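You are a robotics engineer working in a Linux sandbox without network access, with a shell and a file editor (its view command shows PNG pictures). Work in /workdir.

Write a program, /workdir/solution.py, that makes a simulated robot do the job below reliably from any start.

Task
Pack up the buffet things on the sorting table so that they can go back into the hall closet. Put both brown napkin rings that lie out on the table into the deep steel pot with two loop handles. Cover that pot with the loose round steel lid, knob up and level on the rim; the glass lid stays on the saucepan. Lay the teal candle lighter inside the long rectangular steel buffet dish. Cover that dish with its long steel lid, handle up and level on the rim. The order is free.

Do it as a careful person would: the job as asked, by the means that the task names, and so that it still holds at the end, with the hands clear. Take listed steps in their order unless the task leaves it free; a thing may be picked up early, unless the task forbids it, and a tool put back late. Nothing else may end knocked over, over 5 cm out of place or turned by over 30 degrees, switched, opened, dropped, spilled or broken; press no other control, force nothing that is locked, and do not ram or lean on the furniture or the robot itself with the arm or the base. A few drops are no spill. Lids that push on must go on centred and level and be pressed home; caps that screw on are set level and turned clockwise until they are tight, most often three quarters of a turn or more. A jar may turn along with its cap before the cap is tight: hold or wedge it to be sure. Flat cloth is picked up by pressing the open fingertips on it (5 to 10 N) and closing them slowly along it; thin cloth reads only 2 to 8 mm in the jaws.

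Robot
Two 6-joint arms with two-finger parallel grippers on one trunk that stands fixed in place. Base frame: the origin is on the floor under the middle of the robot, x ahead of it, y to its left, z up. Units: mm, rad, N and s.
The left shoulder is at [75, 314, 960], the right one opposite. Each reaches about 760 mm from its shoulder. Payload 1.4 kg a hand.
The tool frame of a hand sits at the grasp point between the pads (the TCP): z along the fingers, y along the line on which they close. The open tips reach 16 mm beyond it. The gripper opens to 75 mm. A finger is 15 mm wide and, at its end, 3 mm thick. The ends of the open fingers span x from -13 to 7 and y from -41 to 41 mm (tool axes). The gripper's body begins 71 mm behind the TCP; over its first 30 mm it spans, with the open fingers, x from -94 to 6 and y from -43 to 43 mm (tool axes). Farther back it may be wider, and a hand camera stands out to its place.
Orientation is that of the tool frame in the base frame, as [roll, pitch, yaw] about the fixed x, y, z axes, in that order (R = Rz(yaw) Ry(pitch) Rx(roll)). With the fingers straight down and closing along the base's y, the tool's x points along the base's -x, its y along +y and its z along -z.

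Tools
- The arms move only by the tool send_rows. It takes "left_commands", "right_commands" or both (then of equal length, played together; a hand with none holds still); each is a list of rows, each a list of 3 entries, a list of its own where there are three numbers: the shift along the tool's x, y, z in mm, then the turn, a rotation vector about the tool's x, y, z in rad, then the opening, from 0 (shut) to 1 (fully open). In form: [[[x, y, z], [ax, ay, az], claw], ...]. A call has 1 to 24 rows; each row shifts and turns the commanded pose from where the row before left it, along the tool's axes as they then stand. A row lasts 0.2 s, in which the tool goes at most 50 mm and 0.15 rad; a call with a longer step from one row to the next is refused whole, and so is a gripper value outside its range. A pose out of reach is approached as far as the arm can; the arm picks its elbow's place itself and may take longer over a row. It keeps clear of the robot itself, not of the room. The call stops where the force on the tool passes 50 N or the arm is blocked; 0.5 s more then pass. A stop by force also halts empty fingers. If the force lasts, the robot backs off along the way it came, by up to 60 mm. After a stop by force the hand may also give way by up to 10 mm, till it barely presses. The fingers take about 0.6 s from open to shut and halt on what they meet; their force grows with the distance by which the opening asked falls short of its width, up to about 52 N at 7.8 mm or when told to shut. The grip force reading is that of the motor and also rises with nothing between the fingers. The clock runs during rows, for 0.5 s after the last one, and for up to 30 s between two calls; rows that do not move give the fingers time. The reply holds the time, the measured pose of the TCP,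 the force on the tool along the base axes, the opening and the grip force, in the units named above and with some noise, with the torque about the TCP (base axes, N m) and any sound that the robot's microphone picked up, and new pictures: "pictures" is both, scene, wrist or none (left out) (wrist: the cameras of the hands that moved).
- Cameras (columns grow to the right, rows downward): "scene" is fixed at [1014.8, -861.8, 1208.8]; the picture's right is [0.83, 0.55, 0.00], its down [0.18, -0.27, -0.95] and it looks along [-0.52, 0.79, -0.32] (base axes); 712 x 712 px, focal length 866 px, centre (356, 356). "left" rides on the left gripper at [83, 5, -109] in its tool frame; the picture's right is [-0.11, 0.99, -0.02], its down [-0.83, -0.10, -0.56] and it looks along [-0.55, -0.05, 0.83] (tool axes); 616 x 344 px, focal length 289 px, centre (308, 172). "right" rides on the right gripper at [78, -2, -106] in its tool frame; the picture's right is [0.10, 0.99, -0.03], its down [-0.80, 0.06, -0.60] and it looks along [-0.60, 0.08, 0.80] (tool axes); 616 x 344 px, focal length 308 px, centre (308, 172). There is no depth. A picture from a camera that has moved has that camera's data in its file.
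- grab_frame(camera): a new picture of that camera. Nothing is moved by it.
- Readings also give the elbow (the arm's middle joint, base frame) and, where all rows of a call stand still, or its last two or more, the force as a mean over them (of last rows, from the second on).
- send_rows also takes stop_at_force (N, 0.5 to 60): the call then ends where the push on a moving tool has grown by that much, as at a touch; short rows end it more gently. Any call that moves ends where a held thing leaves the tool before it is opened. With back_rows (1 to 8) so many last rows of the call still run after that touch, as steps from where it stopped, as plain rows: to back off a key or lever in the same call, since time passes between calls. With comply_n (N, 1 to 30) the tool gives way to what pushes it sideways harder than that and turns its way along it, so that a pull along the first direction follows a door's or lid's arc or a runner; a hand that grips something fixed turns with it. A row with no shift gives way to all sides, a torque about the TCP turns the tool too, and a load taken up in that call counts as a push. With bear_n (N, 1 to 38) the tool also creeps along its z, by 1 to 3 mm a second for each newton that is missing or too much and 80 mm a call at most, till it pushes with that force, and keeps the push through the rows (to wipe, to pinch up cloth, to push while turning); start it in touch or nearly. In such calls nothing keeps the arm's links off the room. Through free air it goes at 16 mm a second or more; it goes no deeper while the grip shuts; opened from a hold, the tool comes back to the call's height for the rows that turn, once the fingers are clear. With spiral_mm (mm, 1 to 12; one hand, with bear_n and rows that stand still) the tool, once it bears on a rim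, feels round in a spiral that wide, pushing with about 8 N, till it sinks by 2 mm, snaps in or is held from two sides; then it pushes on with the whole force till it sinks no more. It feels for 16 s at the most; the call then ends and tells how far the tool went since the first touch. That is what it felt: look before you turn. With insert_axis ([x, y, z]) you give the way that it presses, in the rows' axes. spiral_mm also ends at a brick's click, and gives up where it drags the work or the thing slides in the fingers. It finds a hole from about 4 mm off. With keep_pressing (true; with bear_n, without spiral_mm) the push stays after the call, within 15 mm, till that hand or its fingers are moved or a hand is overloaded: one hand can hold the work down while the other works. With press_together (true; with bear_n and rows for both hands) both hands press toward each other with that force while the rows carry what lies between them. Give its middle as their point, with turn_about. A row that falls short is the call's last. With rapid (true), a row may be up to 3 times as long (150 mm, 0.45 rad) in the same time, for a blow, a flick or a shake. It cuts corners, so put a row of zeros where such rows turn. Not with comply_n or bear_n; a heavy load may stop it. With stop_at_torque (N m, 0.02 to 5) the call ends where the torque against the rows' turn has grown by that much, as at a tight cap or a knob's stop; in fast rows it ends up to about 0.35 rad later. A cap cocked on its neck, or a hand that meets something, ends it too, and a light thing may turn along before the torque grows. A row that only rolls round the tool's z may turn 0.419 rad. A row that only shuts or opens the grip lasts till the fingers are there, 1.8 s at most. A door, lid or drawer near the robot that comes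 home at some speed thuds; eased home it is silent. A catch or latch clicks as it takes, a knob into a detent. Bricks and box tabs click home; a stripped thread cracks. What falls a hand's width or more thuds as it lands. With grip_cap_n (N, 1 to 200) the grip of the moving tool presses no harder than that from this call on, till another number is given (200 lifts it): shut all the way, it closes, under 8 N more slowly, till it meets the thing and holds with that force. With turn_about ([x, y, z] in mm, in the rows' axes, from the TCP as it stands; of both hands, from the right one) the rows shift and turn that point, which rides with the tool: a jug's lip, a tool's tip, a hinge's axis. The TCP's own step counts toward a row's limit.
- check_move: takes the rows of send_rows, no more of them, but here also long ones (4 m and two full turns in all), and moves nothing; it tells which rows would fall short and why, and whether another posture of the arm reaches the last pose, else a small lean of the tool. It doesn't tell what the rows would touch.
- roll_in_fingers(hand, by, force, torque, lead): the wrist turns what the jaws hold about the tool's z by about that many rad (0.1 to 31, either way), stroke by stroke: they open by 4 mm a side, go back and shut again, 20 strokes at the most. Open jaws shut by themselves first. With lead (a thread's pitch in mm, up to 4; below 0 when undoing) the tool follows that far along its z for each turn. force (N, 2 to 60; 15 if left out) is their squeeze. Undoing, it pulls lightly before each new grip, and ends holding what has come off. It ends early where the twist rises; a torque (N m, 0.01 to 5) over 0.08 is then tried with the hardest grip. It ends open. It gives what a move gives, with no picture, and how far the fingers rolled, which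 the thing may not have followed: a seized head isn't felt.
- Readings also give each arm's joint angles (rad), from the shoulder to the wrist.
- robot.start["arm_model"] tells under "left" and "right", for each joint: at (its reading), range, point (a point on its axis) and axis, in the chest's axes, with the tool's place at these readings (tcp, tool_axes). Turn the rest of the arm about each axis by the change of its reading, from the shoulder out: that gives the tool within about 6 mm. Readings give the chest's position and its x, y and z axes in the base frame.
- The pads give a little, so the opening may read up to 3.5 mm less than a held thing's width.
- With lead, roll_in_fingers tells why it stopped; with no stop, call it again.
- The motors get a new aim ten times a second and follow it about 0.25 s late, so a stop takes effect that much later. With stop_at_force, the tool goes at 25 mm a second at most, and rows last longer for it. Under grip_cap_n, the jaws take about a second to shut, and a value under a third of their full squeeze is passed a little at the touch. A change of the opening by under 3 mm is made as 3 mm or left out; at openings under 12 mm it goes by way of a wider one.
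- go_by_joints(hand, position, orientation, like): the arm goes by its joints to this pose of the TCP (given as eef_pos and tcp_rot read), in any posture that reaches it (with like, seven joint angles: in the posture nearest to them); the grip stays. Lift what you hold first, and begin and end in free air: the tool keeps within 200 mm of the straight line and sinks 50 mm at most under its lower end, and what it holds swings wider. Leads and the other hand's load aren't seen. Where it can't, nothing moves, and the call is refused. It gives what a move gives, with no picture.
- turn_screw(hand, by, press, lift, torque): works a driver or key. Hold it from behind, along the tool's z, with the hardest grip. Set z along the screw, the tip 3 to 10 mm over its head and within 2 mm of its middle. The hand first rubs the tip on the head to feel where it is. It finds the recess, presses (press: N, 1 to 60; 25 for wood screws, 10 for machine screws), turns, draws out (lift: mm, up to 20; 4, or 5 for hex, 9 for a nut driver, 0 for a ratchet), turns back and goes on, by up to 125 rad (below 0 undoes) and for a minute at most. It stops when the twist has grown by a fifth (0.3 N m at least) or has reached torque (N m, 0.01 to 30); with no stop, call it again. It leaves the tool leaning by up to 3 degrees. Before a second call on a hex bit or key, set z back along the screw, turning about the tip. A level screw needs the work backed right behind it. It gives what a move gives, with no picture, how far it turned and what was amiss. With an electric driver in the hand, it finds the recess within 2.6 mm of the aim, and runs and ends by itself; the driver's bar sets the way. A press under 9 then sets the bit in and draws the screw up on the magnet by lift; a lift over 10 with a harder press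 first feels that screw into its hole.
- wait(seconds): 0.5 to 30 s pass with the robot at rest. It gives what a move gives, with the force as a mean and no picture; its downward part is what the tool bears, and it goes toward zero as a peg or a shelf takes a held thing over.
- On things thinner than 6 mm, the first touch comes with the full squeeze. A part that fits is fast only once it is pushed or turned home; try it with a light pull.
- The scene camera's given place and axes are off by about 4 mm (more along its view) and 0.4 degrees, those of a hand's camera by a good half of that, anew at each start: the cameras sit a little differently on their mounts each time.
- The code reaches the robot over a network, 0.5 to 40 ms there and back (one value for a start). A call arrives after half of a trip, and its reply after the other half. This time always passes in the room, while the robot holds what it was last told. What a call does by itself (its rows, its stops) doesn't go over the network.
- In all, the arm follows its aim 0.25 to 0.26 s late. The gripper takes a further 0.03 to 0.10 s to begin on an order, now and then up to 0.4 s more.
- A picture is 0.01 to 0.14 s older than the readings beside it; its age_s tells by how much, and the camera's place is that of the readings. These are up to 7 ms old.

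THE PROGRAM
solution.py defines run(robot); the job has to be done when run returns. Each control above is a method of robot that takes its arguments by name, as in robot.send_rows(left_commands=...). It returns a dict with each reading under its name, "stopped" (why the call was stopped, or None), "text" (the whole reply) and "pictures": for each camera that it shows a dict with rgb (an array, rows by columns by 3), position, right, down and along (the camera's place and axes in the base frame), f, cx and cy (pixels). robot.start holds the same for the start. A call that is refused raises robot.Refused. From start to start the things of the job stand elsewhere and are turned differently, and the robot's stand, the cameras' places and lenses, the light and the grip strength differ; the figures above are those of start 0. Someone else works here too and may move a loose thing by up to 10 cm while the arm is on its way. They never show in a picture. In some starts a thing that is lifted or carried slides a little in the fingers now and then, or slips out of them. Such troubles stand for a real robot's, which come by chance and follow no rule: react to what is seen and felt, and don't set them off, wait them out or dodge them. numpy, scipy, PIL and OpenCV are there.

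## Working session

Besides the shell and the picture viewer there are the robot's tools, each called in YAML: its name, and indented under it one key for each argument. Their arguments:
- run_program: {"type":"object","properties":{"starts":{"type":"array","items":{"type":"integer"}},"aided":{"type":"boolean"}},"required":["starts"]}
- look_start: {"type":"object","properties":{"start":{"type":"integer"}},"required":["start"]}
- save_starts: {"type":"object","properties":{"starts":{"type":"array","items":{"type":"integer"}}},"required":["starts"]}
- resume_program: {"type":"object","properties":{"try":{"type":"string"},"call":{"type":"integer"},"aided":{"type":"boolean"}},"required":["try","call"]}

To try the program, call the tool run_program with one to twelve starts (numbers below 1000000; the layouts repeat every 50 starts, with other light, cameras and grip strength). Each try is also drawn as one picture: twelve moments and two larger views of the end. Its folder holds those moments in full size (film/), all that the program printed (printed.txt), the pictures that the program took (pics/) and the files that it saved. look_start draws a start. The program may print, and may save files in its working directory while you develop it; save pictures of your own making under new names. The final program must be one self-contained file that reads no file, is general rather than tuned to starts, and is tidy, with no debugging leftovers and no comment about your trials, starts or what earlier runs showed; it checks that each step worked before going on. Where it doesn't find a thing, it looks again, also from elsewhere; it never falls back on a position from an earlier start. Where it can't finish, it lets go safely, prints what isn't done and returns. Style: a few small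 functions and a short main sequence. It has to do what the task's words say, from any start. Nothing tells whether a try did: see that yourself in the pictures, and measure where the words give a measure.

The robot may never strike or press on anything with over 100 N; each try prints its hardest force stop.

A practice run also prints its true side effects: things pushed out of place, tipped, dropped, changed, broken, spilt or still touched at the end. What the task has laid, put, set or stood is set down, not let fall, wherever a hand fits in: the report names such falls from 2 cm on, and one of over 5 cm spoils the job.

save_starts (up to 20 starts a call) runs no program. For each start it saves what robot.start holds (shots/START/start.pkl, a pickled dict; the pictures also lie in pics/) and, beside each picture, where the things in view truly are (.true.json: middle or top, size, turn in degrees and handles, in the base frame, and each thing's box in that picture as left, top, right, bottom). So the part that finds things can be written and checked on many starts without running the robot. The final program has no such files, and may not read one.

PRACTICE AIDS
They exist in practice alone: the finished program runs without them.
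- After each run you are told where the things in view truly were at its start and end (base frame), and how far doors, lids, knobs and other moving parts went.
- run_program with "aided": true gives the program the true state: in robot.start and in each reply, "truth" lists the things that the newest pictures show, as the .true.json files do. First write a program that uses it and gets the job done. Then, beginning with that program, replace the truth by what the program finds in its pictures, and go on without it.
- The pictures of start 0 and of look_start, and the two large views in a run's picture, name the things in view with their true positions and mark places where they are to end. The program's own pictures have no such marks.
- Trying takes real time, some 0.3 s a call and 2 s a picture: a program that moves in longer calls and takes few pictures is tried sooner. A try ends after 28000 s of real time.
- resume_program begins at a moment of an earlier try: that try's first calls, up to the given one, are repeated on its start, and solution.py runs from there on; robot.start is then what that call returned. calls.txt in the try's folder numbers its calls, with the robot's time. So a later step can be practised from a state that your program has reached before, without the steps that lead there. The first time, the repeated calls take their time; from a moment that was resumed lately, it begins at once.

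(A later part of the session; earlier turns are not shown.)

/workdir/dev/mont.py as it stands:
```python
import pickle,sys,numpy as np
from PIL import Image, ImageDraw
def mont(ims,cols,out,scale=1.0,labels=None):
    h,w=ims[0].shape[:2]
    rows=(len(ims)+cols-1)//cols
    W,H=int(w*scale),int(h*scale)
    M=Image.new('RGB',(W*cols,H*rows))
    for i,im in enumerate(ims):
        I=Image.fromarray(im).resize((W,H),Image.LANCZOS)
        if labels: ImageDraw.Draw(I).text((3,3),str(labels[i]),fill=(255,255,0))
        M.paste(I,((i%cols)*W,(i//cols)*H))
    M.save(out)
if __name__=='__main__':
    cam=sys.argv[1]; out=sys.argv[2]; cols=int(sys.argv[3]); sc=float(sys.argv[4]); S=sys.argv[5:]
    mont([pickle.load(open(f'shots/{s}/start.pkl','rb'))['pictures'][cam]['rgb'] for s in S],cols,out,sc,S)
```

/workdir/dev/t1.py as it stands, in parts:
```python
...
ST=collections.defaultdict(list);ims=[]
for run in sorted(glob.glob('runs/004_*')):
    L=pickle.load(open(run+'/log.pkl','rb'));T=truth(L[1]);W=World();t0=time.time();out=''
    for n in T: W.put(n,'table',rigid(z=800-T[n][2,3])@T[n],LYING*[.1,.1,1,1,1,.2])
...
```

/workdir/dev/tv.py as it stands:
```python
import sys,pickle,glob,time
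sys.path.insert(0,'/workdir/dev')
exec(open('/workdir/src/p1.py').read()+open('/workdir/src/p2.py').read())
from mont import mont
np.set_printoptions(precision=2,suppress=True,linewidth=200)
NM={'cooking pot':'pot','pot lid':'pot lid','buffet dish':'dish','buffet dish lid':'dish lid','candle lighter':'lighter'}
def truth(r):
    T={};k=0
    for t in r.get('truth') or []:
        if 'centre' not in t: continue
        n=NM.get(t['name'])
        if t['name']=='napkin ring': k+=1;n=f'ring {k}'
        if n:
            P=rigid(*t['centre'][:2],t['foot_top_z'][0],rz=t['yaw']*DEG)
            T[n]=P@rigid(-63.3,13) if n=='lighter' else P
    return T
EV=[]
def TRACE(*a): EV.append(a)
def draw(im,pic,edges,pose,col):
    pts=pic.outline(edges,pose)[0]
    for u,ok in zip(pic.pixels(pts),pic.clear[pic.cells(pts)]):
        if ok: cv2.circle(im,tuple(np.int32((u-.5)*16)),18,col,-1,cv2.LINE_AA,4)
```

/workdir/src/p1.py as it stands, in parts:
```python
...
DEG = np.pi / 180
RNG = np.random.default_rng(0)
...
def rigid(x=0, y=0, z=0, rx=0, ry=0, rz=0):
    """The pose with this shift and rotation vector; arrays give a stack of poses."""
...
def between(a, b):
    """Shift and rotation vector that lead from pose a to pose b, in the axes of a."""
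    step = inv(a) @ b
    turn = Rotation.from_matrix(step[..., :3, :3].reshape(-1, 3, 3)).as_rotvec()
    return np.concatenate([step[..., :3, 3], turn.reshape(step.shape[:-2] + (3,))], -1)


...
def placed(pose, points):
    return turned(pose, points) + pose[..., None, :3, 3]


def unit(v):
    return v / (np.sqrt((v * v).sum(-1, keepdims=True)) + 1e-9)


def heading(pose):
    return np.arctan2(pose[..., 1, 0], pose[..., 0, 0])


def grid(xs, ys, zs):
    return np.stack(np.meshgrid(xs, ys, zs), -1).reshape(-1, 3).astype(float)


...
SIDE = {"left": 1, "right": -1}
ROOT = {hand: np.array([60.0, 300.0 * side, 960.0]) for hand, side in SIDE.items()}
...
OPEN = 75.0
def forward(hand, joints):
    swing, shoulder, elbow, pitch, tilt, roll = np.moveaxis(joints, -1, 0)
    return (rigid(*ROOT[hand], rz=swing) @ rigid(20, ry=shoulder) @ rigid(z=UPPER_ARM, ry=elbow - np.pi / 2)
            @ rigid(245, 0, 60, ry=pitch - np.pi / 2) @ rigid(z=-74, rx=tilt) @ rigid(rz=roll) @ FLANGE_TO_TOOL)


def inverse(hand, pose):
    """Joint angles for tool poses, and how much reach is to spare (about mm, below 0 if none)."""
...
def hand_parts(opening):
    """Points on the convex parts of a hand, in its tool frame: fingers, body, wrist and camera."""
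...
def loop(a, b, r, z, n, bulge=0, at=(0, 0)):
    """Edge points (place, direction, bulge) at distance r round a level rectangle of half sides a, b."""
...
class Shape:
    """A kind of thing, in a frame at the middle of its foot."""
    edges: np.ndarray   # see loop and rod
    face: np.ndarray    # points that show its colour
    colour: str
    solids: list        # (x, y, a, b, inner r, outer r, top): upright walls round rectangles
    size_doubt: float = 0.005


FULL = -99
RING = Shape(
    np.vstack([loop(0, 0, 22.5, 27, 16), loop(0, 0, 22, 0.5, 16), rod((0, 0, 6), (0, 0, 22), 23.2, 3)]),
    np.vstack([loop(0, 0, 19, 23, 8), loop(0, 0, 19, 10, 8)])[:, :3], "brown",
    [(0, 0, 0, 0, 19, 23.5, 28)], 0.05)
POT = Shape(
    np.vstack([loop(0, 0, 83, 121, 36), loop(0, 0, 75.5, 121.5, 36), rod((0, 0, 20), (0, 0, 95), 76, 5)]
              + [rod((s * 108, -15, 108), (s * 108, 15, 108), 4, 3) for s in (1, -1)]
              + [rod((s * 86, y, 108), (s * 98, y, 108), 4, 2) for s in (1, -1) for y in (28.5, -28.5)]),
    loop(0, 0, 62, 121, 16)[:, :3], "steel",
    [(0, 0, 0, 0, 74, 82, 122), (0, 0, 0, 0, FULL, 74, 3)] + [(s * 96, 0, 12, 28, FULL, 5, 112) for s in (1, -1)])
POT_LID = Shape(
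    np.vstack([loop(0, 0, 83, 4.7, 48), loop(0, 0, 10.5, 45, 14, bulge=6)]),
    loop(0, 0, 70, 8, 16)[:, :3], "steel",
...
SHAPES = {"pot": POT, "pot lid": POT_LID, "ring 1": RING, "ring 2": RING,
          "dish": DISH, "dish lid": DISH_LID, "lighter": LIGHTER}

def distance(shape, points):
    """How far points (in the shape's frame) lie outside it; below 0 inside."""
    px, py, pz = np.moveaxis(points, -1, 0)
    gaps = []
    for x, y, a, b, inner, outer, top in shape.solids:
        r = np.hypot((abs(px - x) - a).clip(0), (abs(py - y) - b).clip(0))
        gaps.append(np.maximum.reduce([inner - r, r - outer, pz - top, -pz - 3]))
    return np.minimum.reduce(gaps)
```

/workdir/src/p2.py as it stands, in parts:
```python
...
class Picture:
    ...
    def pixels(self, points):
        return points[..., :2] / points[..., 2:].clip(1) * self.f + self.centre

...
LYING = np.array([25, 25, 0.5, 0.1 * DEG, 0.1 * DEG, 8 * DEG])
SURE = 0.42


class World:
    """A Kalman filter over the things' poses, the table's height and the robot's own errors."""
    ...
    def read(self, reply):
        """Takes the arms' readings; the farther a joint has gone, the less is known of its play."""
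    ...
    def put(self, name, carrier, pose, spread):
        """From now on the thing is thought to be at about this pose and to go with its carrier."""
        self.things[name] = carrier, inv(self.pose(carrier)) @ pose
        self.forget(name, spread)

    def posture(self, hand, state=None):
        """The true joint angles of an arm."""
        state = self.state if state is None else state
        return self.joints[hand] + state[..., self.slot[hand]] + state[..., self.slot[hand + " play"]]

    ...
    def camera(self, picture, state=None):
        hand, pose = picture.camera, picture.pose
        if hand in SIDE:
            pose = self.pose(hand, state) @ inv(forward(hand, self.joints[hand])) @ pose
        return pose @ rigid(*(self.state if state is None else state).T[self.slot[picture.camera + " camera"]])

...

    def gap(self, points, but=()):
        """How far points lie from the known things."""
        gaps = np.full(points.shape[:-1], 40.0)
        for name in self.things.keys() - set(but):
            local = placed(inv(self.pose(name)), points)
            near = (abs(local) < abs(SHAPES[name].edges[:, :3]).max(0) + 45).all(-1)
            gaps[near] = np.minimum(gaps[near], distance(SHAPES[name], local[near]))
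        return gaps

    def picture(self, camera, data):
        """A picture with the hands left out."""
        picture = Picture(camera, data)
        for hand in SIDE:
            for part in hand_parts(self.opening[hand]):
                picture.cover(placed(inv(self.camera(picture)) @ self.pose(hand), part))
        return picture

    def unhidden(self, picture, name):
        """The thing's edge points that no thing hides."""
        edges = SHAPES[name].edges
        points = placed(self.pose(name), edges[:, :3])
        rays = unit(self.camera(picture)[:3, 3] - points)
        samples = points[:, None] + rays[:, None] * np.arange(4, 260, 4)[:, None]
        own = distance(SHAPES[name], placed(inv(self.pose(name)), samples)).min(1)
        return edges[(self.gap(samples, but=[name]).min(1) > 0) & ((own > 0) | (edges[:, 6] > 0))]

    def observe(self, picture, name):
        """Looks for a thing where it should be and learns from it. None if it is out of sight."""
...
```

```bash
cd /workdir && python - <<'EOF'
s=open('src/p1.py').read()
s=s.replace('''    size_doubt: float = 0.005
''','''    size_doubt: float = 0.005

    def __post_init__(self):
        self.foot = np.vstack([loop(a, b, r, 0, int(4 + (a + b + r) / 8), at=(x, y))[:, :3]
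                               for x, y, a, b, _, r, _ in self.solids])
        self.foot = self.foot[self.distance(self.foot + [0, 0, 1], filled=True) > -1]

    def distance(self, points, filled=False):
        """How far points lie outside the shape, or outside its filled ground plan; below 0 inside."""
        px, py, pz = np.moveaxis(points, -1, 0)
        gaps = []
        for x, y, a, b, inner, outer, top in self.solids:
            r = np.sqrt((abs(px - x) - a).clip(0) ** 2 + (abs(py - y) - b).clip(0) ** 2)
            gaps.append(r - outer if filled else np.maximum.reduce([inner - r, r - outer, pz - top, -pz - 3]))
        return np.minimum.reduce(gaps)
''')
s=s[:s.index('\n\ndef distance(shape')]
open('src/p1.py','w').write(s)
s=open('src/p2.py').read()
a=s.index('    def gap(self');b=s.index('    def picture(self')
s=s[:a]+'''    def gap(self, points, but=()):
        """How far points lie from the known things, up to FAR."""
        gaps = np.full(points.shape[:-1], FAR, np.float32)
        x, y, z = np.moveaxis(points, -1, 0).astype(np.float32, order="C")
        for name in self.things.keys() - set(but):
            pose, shape = self.pose(name), SHAPES[name]
            outline = placed(pose, np.vstack([shape.foot, shape.edges[:, :3]])).astype(np.float32)
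            low, high = outline.min(0) - FAR, outline.max(0) + FAR
            near = np.nonzero((x > low[0]) & (x < high[0]) & (y > low[1]) & (y < high[1]) & (z < high[2]))
            gaps[near] = np.minimum(gaps[near], shape.distance(placed(inv(pose), points[near])))
        return gaps

'''+s[b:]
s=s.replace("distance(SHAPES[name], placed(","SHAPES[name].distance(placed(")
s=s.replace("SURE = 0.42\n","SURE = 0.42\nFAR = 40\n")
open('src/p2.py','w').write(s)
EOF
cat > src/p3.py <<'EOF'


# ---------------------------------------------------------------- planning

def leaning(sideways, forwards):
    """A tool that points down, but for these leans in degrees."""
    return rigid(rx=sideways * DEG) @ rigid(ry=np.pi - forwards * DEG)


@dataclass
class Move:
    """How a thing is put away. Grips and seats turn choices from -1 to 1 into poses."""
    hand: str
    container: str
    width: float        # between the pads
    grips: callable     # the tool on the thing
    seats: callable     # the thing on its container


RING_MOVE = Move(
    "left", "pot", 4,
    lambda u: (rigid(rz=np.pi * u[0]) @ rigid(6 * u[2], 21 * np.sign(u[1]), 18)
               @ leaning(6 * u[3], 20 + 22 * u[4]) @ rigid(2, 0, -8)),
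    lambda u: (rigid(50 * u[1], 50 * u[2], 3 + 8 * np.hypot(u[3], u[4]) + 10 * u[5].clip(0), rz=np.pi * u[0])
               @ rigid(rx=0.3 * u[3], ry=0.3 * u[4])))
MOVES = {
    "ring 1": RING_MOVE,
    "ring 2": RING_MOVE,
    "lighter": Move(
        "right", "dish", 22,
        lambda u: (rigid(np.where(u[1] < 0.5, -20, 68) + 6 * u[2], 3 * (u[1] >= 0.5), 10, rz=np.pi * (u[0] > 0))
                   @ leaning(18 * u[3], 15 + 27 * u[4]) @ rigid(0, 0, -9)),
        lambda u: rigid(np.where(u[0] > 0, 63, -63) + 12 * u[2], 35 * u[1], 3, rz=np.pi * (u[0] > 0) + 0.2 * u[3])),
    "dish lid": Move(
        "right", "dish", 10,
        lambda u: rigid(4 * u[2], 0, 70, rz=np.pi * (u[0] > 0)) @ leaning(20 * u[3], 15 + 27 * u[4]) @ rigid(6, 0, -2),
        lambda u: rigid(z=65, rz=np.pi * (u[0] > 0))),
    "pot lid": Move(
        "left", "pot", 33,
        lambda u: rigid(z=45, rz=np.pi * u[0]) @ leaning(4 * u[3], 20 + 22 * u[4]) @ rigid(5, 0, -3),
        lambda u: rigid(z=118, rz=np.pi * u[0])),
}
SLACK = 36      # how much wider than a thing the fingers open
REST = np.array([0, -0.1, 1.45, 1.35, 0, 0])


def search(cost, count, size=300):
    """The choices that cost least, and that cost: the best of random ones are bred."""
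    tries = RNG.uniform(-1, 1, (4 * size, count))
    for spread in (0.3, 0.2, 0.12, 0.07, 0.04, 0.02, 0):
        costs = cost(tries.T)
        best = tries[np.argsort(costs)[:size // 12]]
        tries = np.vstack([best, RNG.normal(best.repeat(11, 0), spread).clip(-1, 1)])
    return best[0], costs.min()


class Planner:
    """Weighs poses by reach and clearance. The way from the robot to each thing is taken as free."""

    def __init__(self, world):
        self.world, self.unknown = world, np.ones((200, 200), np.uint8)
        self.astray = self.unknown * 0.0

    @staticmethod
    def cells(points):
        return (points[..., :2] / 10 + 100).clip(0, 199).astype(np.int32)

    def note_free(self, points):
        way = np.vstack([points, grid([-300, 400], [-600, 600], 0)])
        cv2.fillConvexPoly(self.unknown, cv2.convexHull(self.cells(np.vstack([points, points * [0, 0.5, 0]]))), 0)
        cv2.fillConvexPoly(self.unknown, cv2.convexHull(self.cells(np.minimum(way, [points[:, 0].mean(), 1e3, 0]))), 0)
        self.astray = 10 * cv2.distanceTransform(self.unknown, cv2.DIST_L2, 5)

    def crowding(self, points, but=()):
        """The cost of sets of points for coming near the things, the table and unknown ground."""
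        height = points[..., 2] - self.world.pose("table")[2, 3]
        column, row = np.moveaxis(self.cells(points), -1, 0)
        from_unknown = np.maximum(35 - self.astray[row, column] / 4, height - 230).clip(8)
        gaps = (self.world.gap(points, but), height + 10, from_unknown)
        return sum(np.exp((10 - gap.min(-1).clip(-20)) / 4) for gap in gaps)

    def strain(self, hand, poses, opening, but=()):
        """The cost of tool poses for lack of reach and of room."""
        spare = inverse(hand, poses)[1]
        return ((12 - spare).clip(0) / 5) ** 2 + self.crowding(placed(poses, np.vstack(hand_parts(opening))), but)

    def transfer(self, name):
        """The best grip (unless the thing is held already) and seat."""
        world, move = self.world, MOVES[name]
        held = world.things[name][0] == move.hand
        thing, container, tool = (world.pose(key) for key in (name, move.container, move.hand))

        def grips(u):
            return inv(thing) @ tool if held else move.grips(u[6:])

        def cost(u):
            seats = container @ move.seats(u)
            total = 0.3 * (u[[3, 4, 5, 8, 9, 10]] ** 2).sum(0)
            total += self.strain(move.hand, seats @ grips(u), move.width + 10, [name])
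            total += 0.5 * self.strain(move.hand, rigid(z=25) @ seats @ grips(u), move.width, [name])
            if "lid" not in name:
                total += 0.5 * self.crowding(placed(rigid(z=20) @ seats, SHAPES[name].foot), [name])
            if not held:
                total += self.strain(move.hand, thing @ grips(u), move.width + SLACK)
                total += 0.5 * self.strain(move.hand, rigid(z=30) @ thing @ grips(u), move.width + SLACK)
            return total

        u, least = search(cost, 11, 240 if held else 900)
        TRACE("transfer", name, u, least)  #DEV
        return grips(u), move.seats(u)

    def route(self, hand, goal, opening):
        """Joint angles along a clear way to a posture, by two points in between."""
        world, start = self.world, self.world.posture(hand)
        load = [name for name, (carrier, _) in world.things.items() if carrier == hand]
        body = np.vstack(hand_parts(opening) + [placed(inv(world.pose(hand)) @ world.pose(name), SHAPES[name].foot)
                                                for name in load]).astype(np.float32)

        def ways(u):
            corners, lack = [start + 0 * u[:1].T], 0
            for share, (along, x, y, z, lean) in ((0.2, u[:5]), (0.8, u[5:])):
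                pose = forward(hand, start + (goal - start) * (share + 0.35 * along[:, None]).clip(0, 1))
                joints, spare = inverse(hand, rigid(130 * x - 40, 70 * y, 60 + 110 * z) @ pose @ rigid(ry=0.3 * lean))
                corners, lack = corners + [joints], lack + ((8 - spare).clip(0) / 3) ** 2 + 0.2 * lean ** 2
            corners.append(goal + 0 * u[:1].T)
            return np.concatenate([np.linspace(a, b, 9)[1:] for a, b in zip(corners, corners[1:])]), lack

        def cost(u):
            joints, lack = ways(u)
            points = placed(forward(hand, joints).astype(np.float32), body)
            marks = points[:, :, ::30]
            steps = norm(np.diff(marks, axis=0, prepend=0 * marks[:1] + placed(world.pose(hand), body[::30])), axis=3).mean(2)
            return lack + (steps * 0.002 + (0.3 + steps / 25) * self.crowding(points, load)).sum(0)

        u, least = search(cost, 10, 72)
        TRACE("route", hand, u, least)  #DEV
        return ways(u[:, None])[0][:, 0]

    def viewpoint(self, picture, points):
        """A posture from which the picture's camera sees the points well."""
        hand, world = picture.camera, self.world
        mount = inv(world.pose(hand)) @ world.camera(picture)

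        def postures(u):
            return [0, 0.4, 1.2, 0.9, 0, 0] + u.T * [0.9, 0.8, 0.8, 0.55, 0.6, 1.8]

        def cost(u):
            poses = forward(hand, postures(u))
            eyes = poses @ mount
            rays = eyes[:, None, :3, 3] - points
            open_rays = world.gap(points[:, None] + unit(rays)[:, :, None] * np.arange(40, 170, 7)[:, None]).min(2) > 0
            seen = picture.clear[picture.cells(placed(inv(eyes), points))] * open_rays
            middle = rays.mean(1)
            return (self.strain(hand, rigid(z=-30) @ poses, OPEN) - 10 * seen.mean(1) - 3 * unit(middle)[:, 2]
                    + ((norm(middle, axis=1) - 300) / 150) ** 2 + 0.2 * ((postures(u) - REST) ** 2).sum(1))

        u, least = search(cost, 6, 120)
        TRACE("viewpoint", hand, u, least)  #DEV
        return postures(u)


# ---------------------------------------------------------------- acting

class Mishap(Exception):
    """A step didn't go as planned."""


class Worker:
    """Moves the hands and takes pictures, and keeps the world's state in step with them."""

    def __init__(self, robot):
        self.robot, self.world = robot, World()
        self.world.read(robot.start)
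        self.planner = Planner(self.world)
        self.aim, self.claw = dict(self.world.joints), {hand: OPEN for hand in SIDE}

    def send(self, hand, aims, stride):
        """Commands these joint angles in turn, by rows of at most stride mm."""
        rows = []
        for aim in aims:
            step = between(*forward(hand, np.array([self.aim[hand], aim])))
            count = int(max(norm(step[:3]), 350 * norm(step[3:])) / stride) + 1
            poses = forward(hand, np.linspace(self.aim[hand], aim, count + 1))
            rows += [[row[:3], row[3:], self.claw[hand] / OPEN] for row in between(poses[:-1], poses[1:]).tolist()]
            self.aim[hand] = aim
        for first in range(0, len(rows), 24):
            reply = self.robot.send_rows(**{hand + "_commands": rows[first:first + 24]})
            self.world.read(reply)
            TRACE("sent", self, hand, reply, first + 24 >= len(rows))  #DEV
            if reply["stopped"]:
                self.aim[hand] = self.world.joints[hand]
                raise Mishap(reply["stopped"])

    def travel(self, hand, goal, short_by=0, stride=30):
        """Goes round what is in the way to a true posture, or to short_by mm before it."""
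        way = self.planner.route(hand, goal, self.world.opening[hand])
        places = forward(hand, way)[:, :3, 3]
        way = way[:np.count_nonzero(np.maximum.accumulate(norm(places - places[-1], axis=1)[::-1]) >= short_by)]
        self.send(hand, way + self.world.joints[hand] - self.world.posture(hand), stride)

    def reach(self, hand, pose, tries=1):
        """Goes straight to a true pose nearby, and makes up for what the soft joints fall short."""
        for _ in range(tries):
            miss = between(self.world.pose(hand), pose)
            if norm(miss[:3]) > 1 or norm(miss[3:]) > 0.5 * DEG:
                self.send(hand, [self.aim[hand] + inverse(hand, pose)[0] - self.world.posture(hand)], 8)

    def set_claw(self, hand, opening, rows=4):
        self.claw[hand] = min(opening, OPEN)
        self.send(hand, [self.aim[hand]] * rows, 1)

    def picture(self, camera):
        return self.world.picture(camera, self.robot.grab_frame(camera=camera)["pictures"][camera])

    def look(self, cameras, *names):
        """Looks at the things with these cameras; raises if one of them isn't where it should be."""
        verdicts = {name: [] for name in names}
        for picture in map(self.picture, cameras):
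            for name in names:
                verdicts[name].append(self.world.observe(picture, name))
        TRACE("look", self, verdicts)  #DEV
        for name, seen in verdicts.items():
            if False in seen and True not in seen:
                raise Mishap(f"the {name} is not where it was")
EOF
cat > src/p4.py <<'EOF'


# ---------------------------------------------------------------- the job

OTHER = {"left": "right", "right": "left"}
CAMERAS = ("left", "right", "scene")


def face(worker, hand, name):
    """Draws an arm back, with its camera turned to a thing."""
    x, y, _ = worker.world.pose(name)[:3, 3] - ROOT[hand]
    worker.travel(hand, np.r_[np.arctan2(y, x), REST[1:]], stride=40)


def inspect(worker, hand, name, *others):
    world = worker.world
    points = placed(world.pose(name), SHAPES[name].edges[::6, :3] * 1.2)
    worker.travel(hand, worker.planner.viewpoint(worker.picture(hand), points), stride=40)
    worker.look([hand], name, *others)


def pick(worker, name):
    world, move = worker.world, MOVES[name]
    hand, (grip, _) = move.hand, worker.planner.transfer(name)
    worker.travel(hand, inverse(hand, rigid(z=30) @ world.pose(name) @ grip)[0], short_by=50)
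    worker.look([hand, "scene"], name)
    worker.travel(hand, inverse(hand, rigid(z=30) @ world.pose(name) @ grip)[0], stride=15)
    worker.look([hand, "scene"], name)
    worker.claw[hand] = move.width + SLACK
    worker.reach(hand, rigid(z=22) @ world.pose(name) @ grip, 2)
    worker.reach(hand, world.pose(name) @ grip, 3)
    worker.look([hand, "scene"], name)
    worker.set_claw(hand, 0)
    world.put(name, hand, world.pose(name), [2, 2, 2, 2 * DEG, 2 * DEG, 2 * DEG])
    worker.reach(hand, rigid(z=25) @ world.pose(hand))
    worker.look([hand, "scene"], name)


def put_down(worker, name):
    world, move = worker.world, MOVES[name]
    hand, container = move.hand, move.container

    def above(height):
        return rigid(z=height) @ world.pose(container) @ seat @ inv(world.pose(name)) @ world.pose(hand)

    _, seat = worker.planner.transfer(name)
    worker.travel(hand, inverse(hand, above(22))[0], short_by=max(SHAPES[container].edges[0, 2] - seat[2, 3], 30))
    worker.look(CAMERAS, container, name)
    _, seat = worker.planner.transfer(name)
    worker.travel(hand, inverse(hand, above(22))[0], stride=12)
    if "lid" in name:
        worker.look(CAMERAS, container, name)
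        worker.reach(hand, above(10), 3)
        worker.look(CAMERAS, container, name)
        worker.reach(hand, above(7), 3)
    worker.reach(hand, above(-2))
    worker.look(CAMERAS)
    worker.set_claw(hand, move.width + (SLACK if "lid" in name else 12))
    world.put(name, container, world.pose(container) @ seat, [3, 3, 1, DEG, DEG, 2 * DEG])
    worker.reach(hand, rigid(z=30) @ world.pose(hand))
    face(worker, hand, container)
    worker.set_claw(hand, OPEN)
    inspect(worker, hand, name)
    worker.look(CAMERAS, name)


def run(robot):
    worker = Worker(robot)
    world = worker.world
    for hand in SIDE:
        worker.send(hand, [inverse(hand, rigid(-30, 0, 120) @ world.pose(hand))[0], REST], 40)
    for name in MOVES:
        move = MOVES[name]
        for attempt in range(3):
            try:
                CHEAT(worker)
                face(worker, OTHER[move.hand], move.container)
                inspect(worker, move.hand, move.container)
                inspect(worker, move.hand, name)
                pick(worker, name)
                put_down(worker, name)
                break
            except Mishap as mishap:
                print("MISHAP", name, mishap)
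                if world.things[name][0] == move.container:
                    break
                worker.set_claw(move.hand, move.width + SLACK)
                world.things.pop(name)
                worker.travel(move.hand, REST)
                worker.set_claw(move.hand, OPEN)
        worker.travel(move.hand, REST)
EOF
cat > dev/logger.py <<'EOF'

# ---- development logger
import pickle, time, traceback
np.set_printoptions(precision=2, suppress=True, linewidth=200)
LOG, EVENTS, LAST = [], [], {}
NM = {'cooking pot': 'pot', 'pot lid': 'pot lid', 'buffet dish': 'dish', 'buffet dish lid': 'dish lid', 'candle lighter': 'lighter', 'napkin ring': 'ring'}
def true_poses(r):
    T = {}
    for t in r.get('truth') or []:
        n = NM.get(t['name'])
        if n and 'centre' in t:
            P = rigid(*t['centre'][:2], t['centre'][2] - t['size'][2] / 2, rz=t['yaw'] * DEG)
            T.setdefault(n, []).append((P @ rigid(-63.3, 13) if n == 'lighter' else P, t['tilt']))
    return T
def true_error(world, name):
    c = LAST.get('T', {}).get(name[:4] if name[:4] == 'ring' else name)
    if not c or name not in world.things: return ''
    P = world.pose(name); T, tilt = min(c, key=lambda t: norm(t[0][:3, 3] - P[:3, 3]))
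    return ' true-est %s yaw %.1f tilt %s/%.1f' % (np.round(T[:3, 3] - P[:3, 3], 1), ((heading(T) - heading(P)) / DEG + 90) % 180 - 90, tilt, np.arccos(min(P[2, 2], 1)) / DEG)
def say(*a):
    LAST.setdefault('f', open('trace.txt', 'w') if 'f' not in LAST else None)
    print('[%d %.0fs]' % (len(LOG) - 1, LAST.get('time', 0)), *a, file=LAST['f'], flush=True)
def TRACE(kind, *a):
    if kind == 'observe':
        world, pic, name, edges, expected, pose, lk, su = a
        pts = pic.outline(edges, pose)[0]
        EVENTS.append((len(LOG) - 1, pic.camera, name, pic.pixels(pts)[pic.clear[pic.cells(pts)] > 0], lk, su))
        say('   see', pic.camera, name, 'like %.2f surprise %.1f' % (lk, su), 'step', np.round(between(expected, pose) * [1, 1, 1, 57, 57, 57], 1))
    elif kind == 'sent':
        w, hand, r, last = a
        say('sent', hand, r[hand + '_eef_pos'], 'lag', np.round(forward(hand, w.aim[hand])[:3, 3] - r[hand + '_eef_pos'], 1) if last else '', np.round((w.aim[hand] - w.world.joints[hand]) / DEG, 1) if last else '',
            'F', r[hand + '_contact_force'], 'open', r[hand + '_opening'], r['stopped'] or '')
    elif kind == 'look':
        w, verdicts = a
        for n, v in verdicts.items(): say('LOOK', n, v, true_error(w.world, n))
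    elif kind == 'discover':
        say('discover', a[1].camera, *a[2:])
    else:
        say(kind, *a)
def CHEAT(worker):
    world = worker.world
    for c in CAMERAS: worker.picture(c)
    T = LAST['T']; rings = sorted(T['ring'], key=lambda t: t[0][0, 3])
    rings = [t for t in rings if norm(t[0][:2, 3] - T['pot'][0][0][:2, 3]) > 80]
    rings = [t for t in rings if all(norm(t[0][:2, 3] - world.pose(n)[:2, 3]) > 20 for n in world.things if n[:4] == 'ring')]
    for n in SHAPES:
        if n[:4] == 'ring':
            if n in world.things or not rings: continue
            P = rings.pop(0)[0]
        else:
            P = T[n][0][0]
            if n in world.things and (world.things[n][0] != 'table' or norm(P[:2, 3] - world.pose(n)[:2, 3]) < 18): continue
        world.put(n, 'table', rigid(z=world.pose('table')[2, 3] - P[2, 3]) @ P, LYING * [.4, .4, 1, 1, 1, .5])
        worker.planner.note_free(placed(P, SHAPES[n].foot))
    for c in CAMERAS:
        p = worker.picture(c)
        for n in list(world.things): world.observe(p, n)
class Recorder:
    def __init__(self, robot):
        self.robot, self.start, self.Refused = robot, robot.start, robot.Refused
        self.keep('start', {}, robot.start)
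    def keep(self, name, kw, r):
        c = dict(r); c['pictures'] = {k: {f: x for f, x in v.items() if f != 'rgb'} for k, v in (r.get('pictures') or {}).items()}
        LOG.append((name, kw, c)); LAST['time'] = r.get('time', LAST.get('time'))
        for n, v in true_poses(r).items():
            T = LAST.setdefault('T', {})
            if n == 'ring' and len(v) == 1 and len(T.get(n, [])) == 2:
                v = v + [max(T[n], key=lambda t: norm(t[0][:3, 3] - v[0][0][:3, 3]))]
            T[n] = v
        return r
    def __getattr__(self, name):
        return lambda **kw: self.keep(name, kw, getattr(self.robot, name)(**kw))
job = run
def run(robot):
    try: job(Recorder(robot))
    except Exception: traceback.print_exc(); print(traceback.format_exc()[-600:])
    finally: pickle.dump((LOG, EVENTS), open('log.pkl', 'wb')); print('cpu %.0f' % time.process_time())
EOF
cat > dev/build.sh <<'EOF'
cd /workdir; cat src/p1.py src/p2.py src/p3.py src/p4.py dev/logger.py > solution.py; python -c "import ast;ast.parse(open('solution.py').read())"
EOF
cat > dev/t3.py <<'EOF'
from tv import *
exec(open('/workdir/src/p3.py').read())
for run in sorted(glob.glob('runs/004_*')):
    L=pickle.load(open(run+'/log.pkl','rb'));T=truth(L[1]);W=World();W.read(L[1]);P=Planner(W);W.state[0]=T['pot'][2,3]-800
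    for n in T: W.put(n,'table',T[n],LYING);P.note_free(placed(T[n],SHAPES[n].foot))
    out=run[-2:]
    for n,m in MOVES.items():
        t0=time.time();g,s=P.transfer(n);c=EV[-1][3];t1=time.time()
        h=m.hand;W.joints[h]=inverse(h,W.pose(n)@g)[0];W.put(n,h,W.pose(n),LYING);W.joints[h]=inverse(h,rigid(z=25)@W.pose(h))[0]
        way=P.route(h,inverse(h,rigid(z=22)@W.pose(m.container)@s@g)[0],m.width);c2=EV[-1][3];t2=time.time()
        body=np.vstack(hand_parts(m.width)+[placed(inv(g),SHAPES[n].foot)])
        fine=np.concatenate([np.linspace(a,b,5) for a,b in zip(way,way[1:])])
        out+=' | %s c%.1f lean%.0f/%.0f r%.1f gap%.0f'%(n[:4]+n[-1],c,np.arccos(-g[2,2])/DEG,np.arccos(-(s@g)[2,2])/DEG,c2,W.gap(placed(forward(h,fine),body),[n]).min())
        W.put(n,m.container,W.pose(m.container)@s,LYING)
    print(out,'t %.1f %.1f'%(t1-t0,t2-t1),flush=True)
EOF
python dev/t3.py
```

```text
52 | ring1 c5.8 lean2/14 r2.6 gap10 | ring2 c11.1 lean37/35 r5.3 gap6 | lighr c11.1 lean4/4 r1.0 gap21 | dishd c1.2 lean21/21 r1.2 gap23 | pot d c0.4 lean24/24 r1.1 gap18 t 0.3 0.1
53 | ring1 c5.5 lean2/21 r2.5 gap12 | ring2 c8.8 lean16/28 r7.1 gap5 | lighr c15.8 lean6/6 r2.0 gap14 | dishd c1.5 lean35/35 r1.3 gap17 | pot d c0.5 lean28/28 r1.1 gap18 t 0.3 0.1
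54 | ring1 c5.7 lean7/20 r2.5 gap10 | ring2 c9.5 lean25/13 r3.8 gap7 | lighr c18.7 lean33/33 r2.0 gap10 | dishd c2.0 lean42/42 r1.3 gap19 | pot d c0.5 lean28/28 r1.0 gap18 t 0.3 0.1
55 | ring1 c5.7 lean13/27 r1.6 gap15 | ring2 c18.8 lean42/22 r6.2 gap5 | lighr c9.0 lean3/3 r1.6 gap16 | dishd c1.5 lean35/35 r1.1 gap23 | pot d c0.4 lean19/19 r1.1 gap18 t 0.3 0.1
57 | ring1 c6.3 lean30/20 r1.9 gap13 | ring2 c7.3 lean9/21 r4.5 gap7 | lighr c35.2 lean42/42 r1.1 gap18 | dishd c1.1 lean22/22 r1.1 gap23 | pot d c0.5 lean24/24 r1.3 gap18 t 0.3 0.1
59 | ring1 c7.8 lean34/25 r2.6 gap9 | ring2 c14.0 lean40/31 r4.2 gap6 | lighr c9.1 lean6/6 r0.9 gap22 | dishd c1.3 lean27/27 r1.1 gap23 | pot d c0.7 lean36/36 r1.0 gap18 t 0.3 0.1
61 | ring1 c5.1 lean4/20 r2.5 gap13 | ring2 c8.6 lean8/23 r7.1 gap4 | lighr c40.1 lean20/20 r1.5 gap17 | dishd c1.1 lean23/23 r1.0 gap16 | pot d c0.5 lean27/27 r1.3 gap18 t 0.3 0.1
63 | ring1 c5.7 lean6/22 r2.0 gap12 | ring2 c9.9 lean1/4 r10.8 gap4 | lighr c16.1 lean6/6 r1.1 gap21 | dishd c1.2 lean24/24 r1.0 gap23 | pot d c0.4 lean19/19 r1.3 gap18 t 0.3 0.1
64 | ring1 c5.5 lean3/21 r2.4 gap11 | ring2 c8.4 lean27/29 r5.8 gap5 | lighr c9.0 lean6/6 r0.9 gap22 | dishd c1.2 lean24/24 r1.3 gap23 | pot d c0.5 lean30/30 r1.1 gap18 t 0.3 0.1
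66 | ring1 c5.8 lean14/24 r1.9 gap11 | ring2 c8.8 lean1/19 r4.9 gap4 | lighr c9.4 lean5/5 r1.1 gap22 | dishd c0.9 lean17/17 r0.9 gap23 | pot d c0.4 lean18/18 r1.1 gap18 t 0.3 0.1
67 | ring1 c6.1 lean15/24 r2.5 gap11 | ring2 c9.5 lean31/30 r5.9 gap5 | lighr c13.6 lean5/5 r1.6 gap14 | dishd c1.6 lean36/36 r1.1 gap23 | pot d c0.7 lean36/36 r1.2 gap18 t 0.3 0.1
68 | ring1 c6.7 lean4/22 r1.7 gap13 | ring2 c15.0 lean35/27 r8.3 gap5 | lighr c10.4 lean3/3 r1.1 gap21 | dishd c1.4 lean30/30 r1.5 gap12 | pot d c0.7 lean36/36 r1.1 gap18 t 0.3 0.1
```

```bash
cd /workdir && sed -i 's/np.where(u\[1\] < 0.5, -20, 68) + 6 \* u\[2\]/np.where(u[1] < 0.5, -24, 72) + 6 * u[2]/' src/p3.py && sh dev/build.sh
```

```text
(no output)
```

run_program:
  starts: [66]
  aided: true

```text
start 66: the program ran to its end; ended at 489 s after 330 calls; force stops 0; side effects: none; picture: runs/005_start66/film.png
truly, at the start (base frame, mm): napkin ring middle [428.0, 218.0, 818.0], turned -105.0 degrees; napkin ring middle [538.0, 250.0, 818.0], turned 79.0 degrees; pot lid middle [486.0, 413.0, 831.0], turned -80.0 degrees; cooking pot middle [484.0, 96.0, 866.0], turned -19.0 degrees; candle lighter middle [464.0, -247.0, 815.0], turned -170.0 degrees; buffet dish top [508.0, -106.0, 808.0], turned -4.0 degrees; buffet dish lid middle [460.0, -399.0, 844.0], turned 8.0 degrees; buffet dish middle [508.0, -106.0, 838.0], turned -4.0 degrees; lighter safety catch middle [499.0, -254.0, 828.0], slid to 0.0 (shut 0.0, open 8.0); lighter trigger middle [499.0, -233.0, 815.0], slid to -0.0 (shut 0.0, open 8.0); battery middle [637.0, 155.0, 816.0], turned -142.0 degrees; battery middle [659.0, 173.0, 816.0], turned -142.0 degrees; small tray middle [670.0, 181.0, 811.0], turned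 -142.0 degrees; body lotion pump bottle middle [448.0, -601.0, 894.0], turned 40.0 degrees; battery middle [682.0, 190.0, 816.0], turned -142.0 degrees; battery middle [704.0, 208.0, 816.0], turned -142.0 degrees
truly, at the end (base frame, mm): pot lid middle [502.0, 120.0, 952.0], turned -172.0 degrees; cooking pot middle [501.0, 120.0, 866.0], turned -19.0 degrees; candle lighter middle [464.0, -247.0, 815.0], turned -170.0 degrees; buffet dish lid middle [506.0, -107.0, 909.0], turned -4.0 degrees; buffet dish middle [508.0, -106.0, 838.0], turned -4.0 degrees; battery middle [637.0, 155.0, 816.0], turned -142.0 degrees; battery middle [659.0, 173.0, 816.0], turned -142.0 degrees
truly, parts that move: lighter safety catch slides from 0 (shut) to 8 (open) mm: 0 at the start, 0 to 0 on the way, 0 at the end; lighter trigger slides from 0 (shut) to 8 (open) mm: -0 at the start, -0 to -0 on the way, -0 at the end; body lotion pump bottle pump slides from 0 (shut) to 13 (open) mm: -0 at the start, -0 to -0 on the way, -0 at the end; battery tester button slides from 0 (shut) to 8 (open) mm: -0 at the start, -0 to -0 on the way, -0 at the end; meter pointer turns from 0 (shut) to 70 (open) degrees: 0 at the start, 0 to 0 on the way, 0 at the end; flashlight switch slides from 0 (shut) to 12 (open) mm: 0 at the start, 0 to 0 on the way, 0 at the end; kitchen scale tare button slides from 0 (shut) to 2 (open) mm: -0 at the start, -0 to -0 on the way, -0 at the end
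MISHAP ring 1 the ring 1 is not where it was
MISHAP ring 1 the ring 1 is not where it was
MISHAP ring 1 the ring 1 is not where it was
MISHAP ring 2 the ring 2 is not where it was
MISHAP lighter the dish is not where it was
MISHAP lighter the dish is not where it was
MISHAP lighter the dish is not where it was
cpu 35
```

View /workdir/runs/005_start66/film.png

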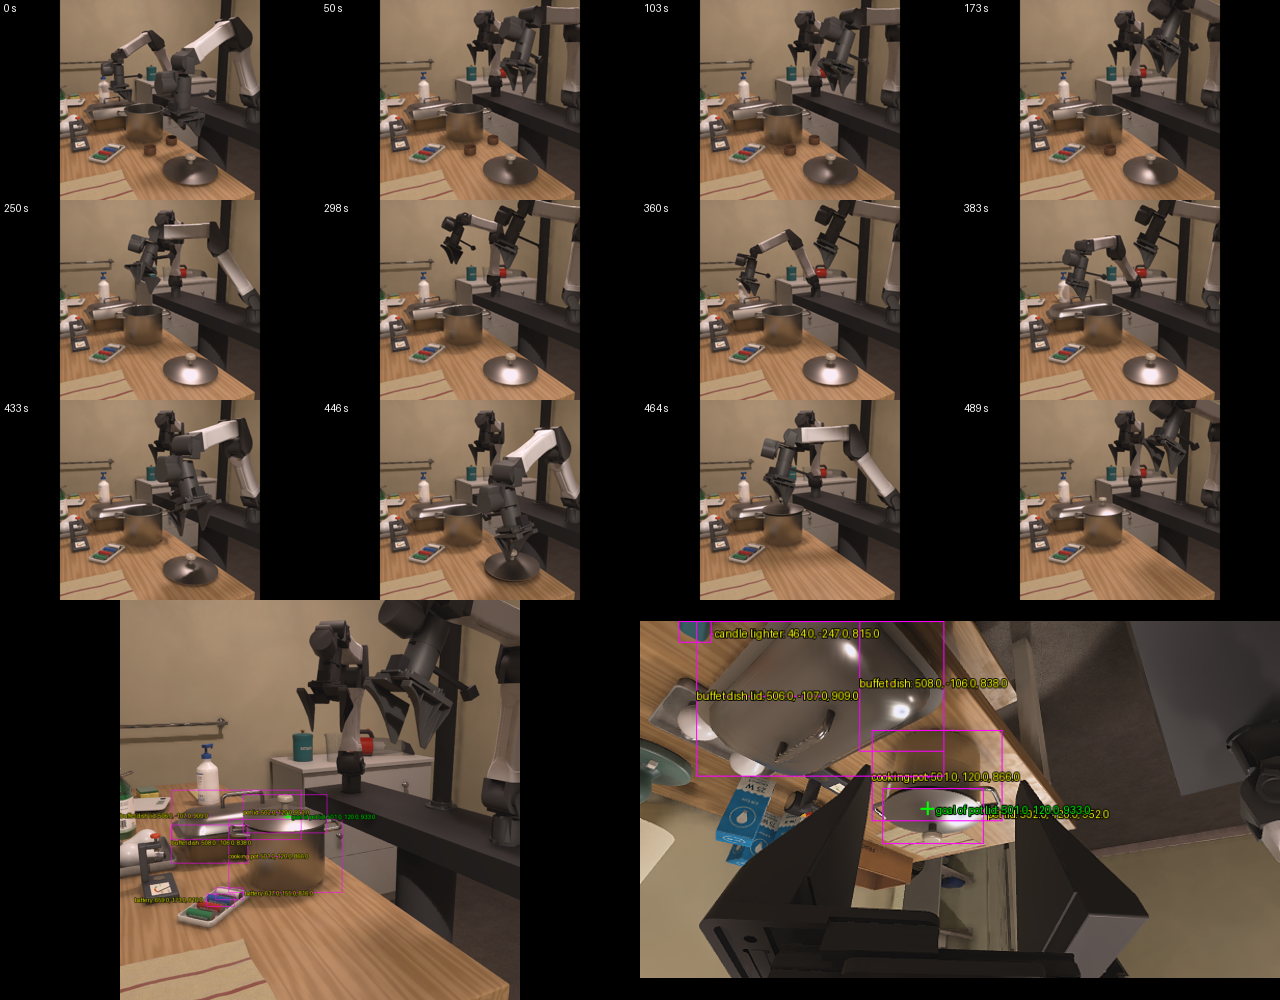

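```bash
cd /workdir; wc -l runs/005_start66/trace.txt; sed -n '1,4p;22,75p' runs/005_start66/trace.txt | tr -s ' ' | cut -c1-170
```

```text
503 runs/005_start66/trace.txt
[1 2s] sent left [343.2, 299.9, 1098.5] lag [-0.7 0.1 0.3] [-0. -0.2 0.1 -0. 0.2 0.1] F [3.2, -1.4, 5.6] open 75.0 
[2 4s] sent right [342.8, -299.5, 1098.4] lag [-0.3 -0.5 0.4] [ 0. -0.3 0.3 -0.3 -0.3 -0.2] F [3.0, 0.7, 3.8] open 75.0 
[6 4s] see left pot like 0.52 surprise 0.7 step [-7.6 -6.6 -4.1 -0. 1.4 -2. ]
[6 4s] see left ring 2 like 0.69 surprise 2.8 step [ -4.8 -33.3 -26.3 -0.1 0.2 -0.4]
[13 16s] viewpoint left [-0.38 0.14 -0.08 0.9 0.71 -0.18] -12.706183842423682
[13 16s] route left [ 0.1 0.34 0.36 -0.81 -0.07 -0.76 0.32 0.34 -0.69 0.05] 0.3585795099308774
[14 22s] sent left [443.5, 248.3, 1001.5] lag [ 1.6 -0.4 -0.7] [-0.2 0.5 -0.3 0. 0.6 -0.3] F [-5.9, 1.9, -2.5] open 75.0 
[15 22s] see left ring 1 like 0.54 surprise 1.0 step [-0.4 -1.1 -5.8 -0.4 -0. -0. ]
[15 22s] LOOK ring 1 [True] true-est [-2.8 -0.7 -1.4] yaw -0.0 tilt 0/0.0
[15 22s] transfer ring 1 [-0.49 0.17 -0.53 0.98 0.19 0.85 -0.96 -0.16 -0.41 0.73 -0.64] 5.790353529009133
[15 22s] route left [ 0.91 -0.4 0.81 -0.05 -0.54 0.89 0.21 0.46 -0.12 0.49] 1.4047380249682186
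[16 28s] sent left [385.6, 251.9, 940.3] lag F [-4.8, 0.3, -1.8] open 75.0 
[17 30s] sent left [435.8, 237.7, 897.4] lag [ 1.8 -1.7 -3. ] [-0.3 0.6 -0.3 -0.3 0.1 0.3] F [-4.2, 1.1, -0.1] open 75.0 
[18 30s] see left ring 1 like 0.63 surprise 0.4 step [-0.3 -3. -1.1 -0.3 -0. -0.1]
[19 30s] see scene ring 1 like 0.67 surprise 0.1 step [-1.4 0.5 0.7 -0. -0. 0. ]
[19 30s] LOOK ring 1 [True, True] true-est [-2.3 -0.7 -1.6] yaw -0.0 tilt 0/0.0
[19 30s] route left [-0.32 0.25 0.02 -0.41 0.39 0.87 0.29 0.44 -0.24 0.33] 0.8612158073714454
[20 36s] sent left [447.0, 208.8, 858.9] lag [-1.9 -0.7 -6. ] [-0.3 0.7 0.4 -0.3 0.4 0.5] F [-0.9, 1.0, 0.9] open 75.0 
[22 36s] see scene ring 1 like 0.68 surprise 0.0 step [-1.2 0.4 0.6 -0. -0. 0. ]
[22 36s] LOOK ring 1 [None, True] true-est [-2.2 -0.8 -1.6] yaw -0.0 tilt 0/0.0
[23 37s] sent left [445.3, 207.4, 844.9] lag [-2.4 0.1 -6. ] [-0.3 0.8 0.1 0.1 0.5 0.4] F [-0.6, 0.4, 1.6] open 40.0 
[24 38s] sent left [445.4, 207.1, 823.9] lag [-3.6 1.3 -7. ] [-0.1 0.5 0.9 -0.7 0.5 0.2] F [4.4, -0.3, 1.8] open 40.0 
[25 39s] sent left [445.4, 207.6, 823.4] lag [-4.5 1.9 -7.4] [-0. 0.7 0.7 -0.3 0.4 0. ] F [4.5, 0.0, 3.8] open 39.9 
[26 40s] sent left [445.0, 208.4, 823.2] lag [-4.9 1.6 -7.7] [-0. 0.9 0.5 -0.1 0.3 -0.1] F [-0.8, 0.8, 3.1] open 40.0 
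[28 40s] LOOK ring 1 [None, None] true-est [-2.2 -0.8 -1.6] yaw -0.0 tilt 0/0.0
[29 42s] sent left [444.9, 208.0, 823.0] lag [-4.8 2. -7.5] [ 0. 0.8 0.6 -0.1 0.4 -0.1] F [0.3, -0.4, 2.2] open 9.5 
[30 43s] sent left [438.1, 209.5, 832.2] lag [3.2 0.3 8.2] [-0. -1. -0.4 0.3 0.3 -0.1] F [-2.0, -0.6, -2.9] open 9.4 
[32 43s] see scene ring 1 like 0.34 surprise 1.4 step [ 0.8 3.8 0.5 -0.5 0.3 -0. ]
[32 43s] LOOK ring 1 [None, False] true-est [ 4. -1.5 2.5] yaw 6.0 tilt 14/2.4
[33 45s] sent left [439.3, 209.3, 834.7] lag [2. 0.5 5.7] [-0. -0.7 -0.3 0.3 0.3 -0.2] F [1.7, -0.8, -0.9] open 40.4 
[33 45s] route left [ 0.19 -0.12 1. -0.27 0.05 -0.19 0.09 0.23 -0.57 -0.04] 0.7749407627195458
[34 50s] sent left [356.9, 289.8, 1028.2] lag F [4.0, -0.6, 0.7] open 40.4 
[35 52s] sent left [347.8, 300.0, 1086.9] lag [-1.7 -0.8 4.7] [-0.1 -0.4 -0.6 0.5 -0.3 -0.6] F [1.4, 0.4, -0.8] open 40.4 
[36 54s] sent left [347.6, 299.3, 1089.0] lag [-1.5 -0.1 2.6] [ 0. -0.4 -0.2 0.3 -0.3 -0.7] F [-0.6, -0.3, -2.0] open 75.0 
[40 54s] see left pot like 0.58 surprise 0.7 step [ 0.3 -1.7 1.4 0. -0.1 -0.5]
[40 54s] see left pot lid like 0.52 surprise 1.0 step [-1.9 -0.4 1.3 0.1 0.1 0.1]
[40 54s] see left ring 2 like 0.74 surprise 0.3 step [-0.4 -0.6 -1.3 0. 0. -0. ]
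[41 54s] see right pot like 0.59 surprise 5.3 step [-9.1 7.5 1.5 0.5 0.6 0.5]
[41 54s] see right pot lid like 0.43 surprise 0.8 step [-0.8 1.6 1.1 0.1 0.2 -0.1]
[41 54s] see right dish like 0.45 surprise 0.5 step [ 0.7 0.1 -0.4 0. 0.1 -0.1]
[41 54s] see right ring 1 like 0.68 surprise 0.0 step [ 0.1 2.2 0. 0. 0. -0. ]
[42 54s] see scene pot like 0.58 surprise 0.6 step [-0.1 0.4 0.1 0.2 0. 0. ]
[42 54s] see scene pot lid like 0.80 surprise 0.1 step [ 0.1 0. 0.2 -0. -0. 0. ]
[42 54s] see scene ring 2 like 0.66 surprise 0.2 step [ 0.6 -0. 0.1 -0. -0. -0. ]
[42 54s] see scene dish like 0.56 surprise 0.2 step [ 0. 0.1 -0.2 -0. -0. -0. ]
[42 54s] see scene dish lid like 0.55 surprise 0.0 step [ 0.2 0.4 0.2 -0. -0. -0. ]
[42 54s] see scene ring 1 like 0.72 surprise 0.4 step [-1.1 -0.6 0.1 -0. -0. -0. ]
[42 54s] route right [-0.2 0.32 0.21 -0.58 -0.13 -0.5 0.31 0.38 -0.55 -0.28] 0.1267037292512896
[43 60s] sent right [273.1, -100.1, 1094.3] lag [-1.7 -1.2 1.2] [-0.1 0. -0.4 0.7 0.4 0.5] F [-2.5, -1.4, -3.4] open 75.0 
[44 60s] viewpoint left [-0.84 -0.2 0.26 0.93 0.9 -0.62] -11.0857771217009
[44 60s] route left [ 0.93 0.19 0.43 -0.6 -0.09 -0.06 0.21 0.03 -0.64 -0.09] 0.5015254575486923
[45 66s] sent left [366.0, 204.9, 1045.3] lag F [-3.9, 4.5, -3.6] open 75.0 
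[46 68s] sent left [383.1, 157.0, 1051.7] lag [ 0.9 -0.6 1.2] [-0.3 0.1 -0.1 0. 0.7 -0.6] F [-3.5, 4.5, -3.8] open 75.0 
[47 68s] see left pot like 0.60 surprise 2.5 step [ 0.7 6.1 0.7 0.3 -0.2 0.2]
[47 68s] LOOK pot [True] true-est [-0.2 -1. -2.4] yaw 0.1 tilt 0/0.0
[48 68s] viewpoint left [-0.35 -0.05 0.16 0.97 0.35 -0. ] -12.659189935825905
[48 68s] route left [ 0.32 0.44 0.53 -0.57 -0.03 0.41 0.26 0.02 -0.57 -0.07] 0.3489247320356412
[49 74s] sent left [372.8, 233.5, 994.0] lag F [-2.8, 1.6, -2.3] open 75.0 
```

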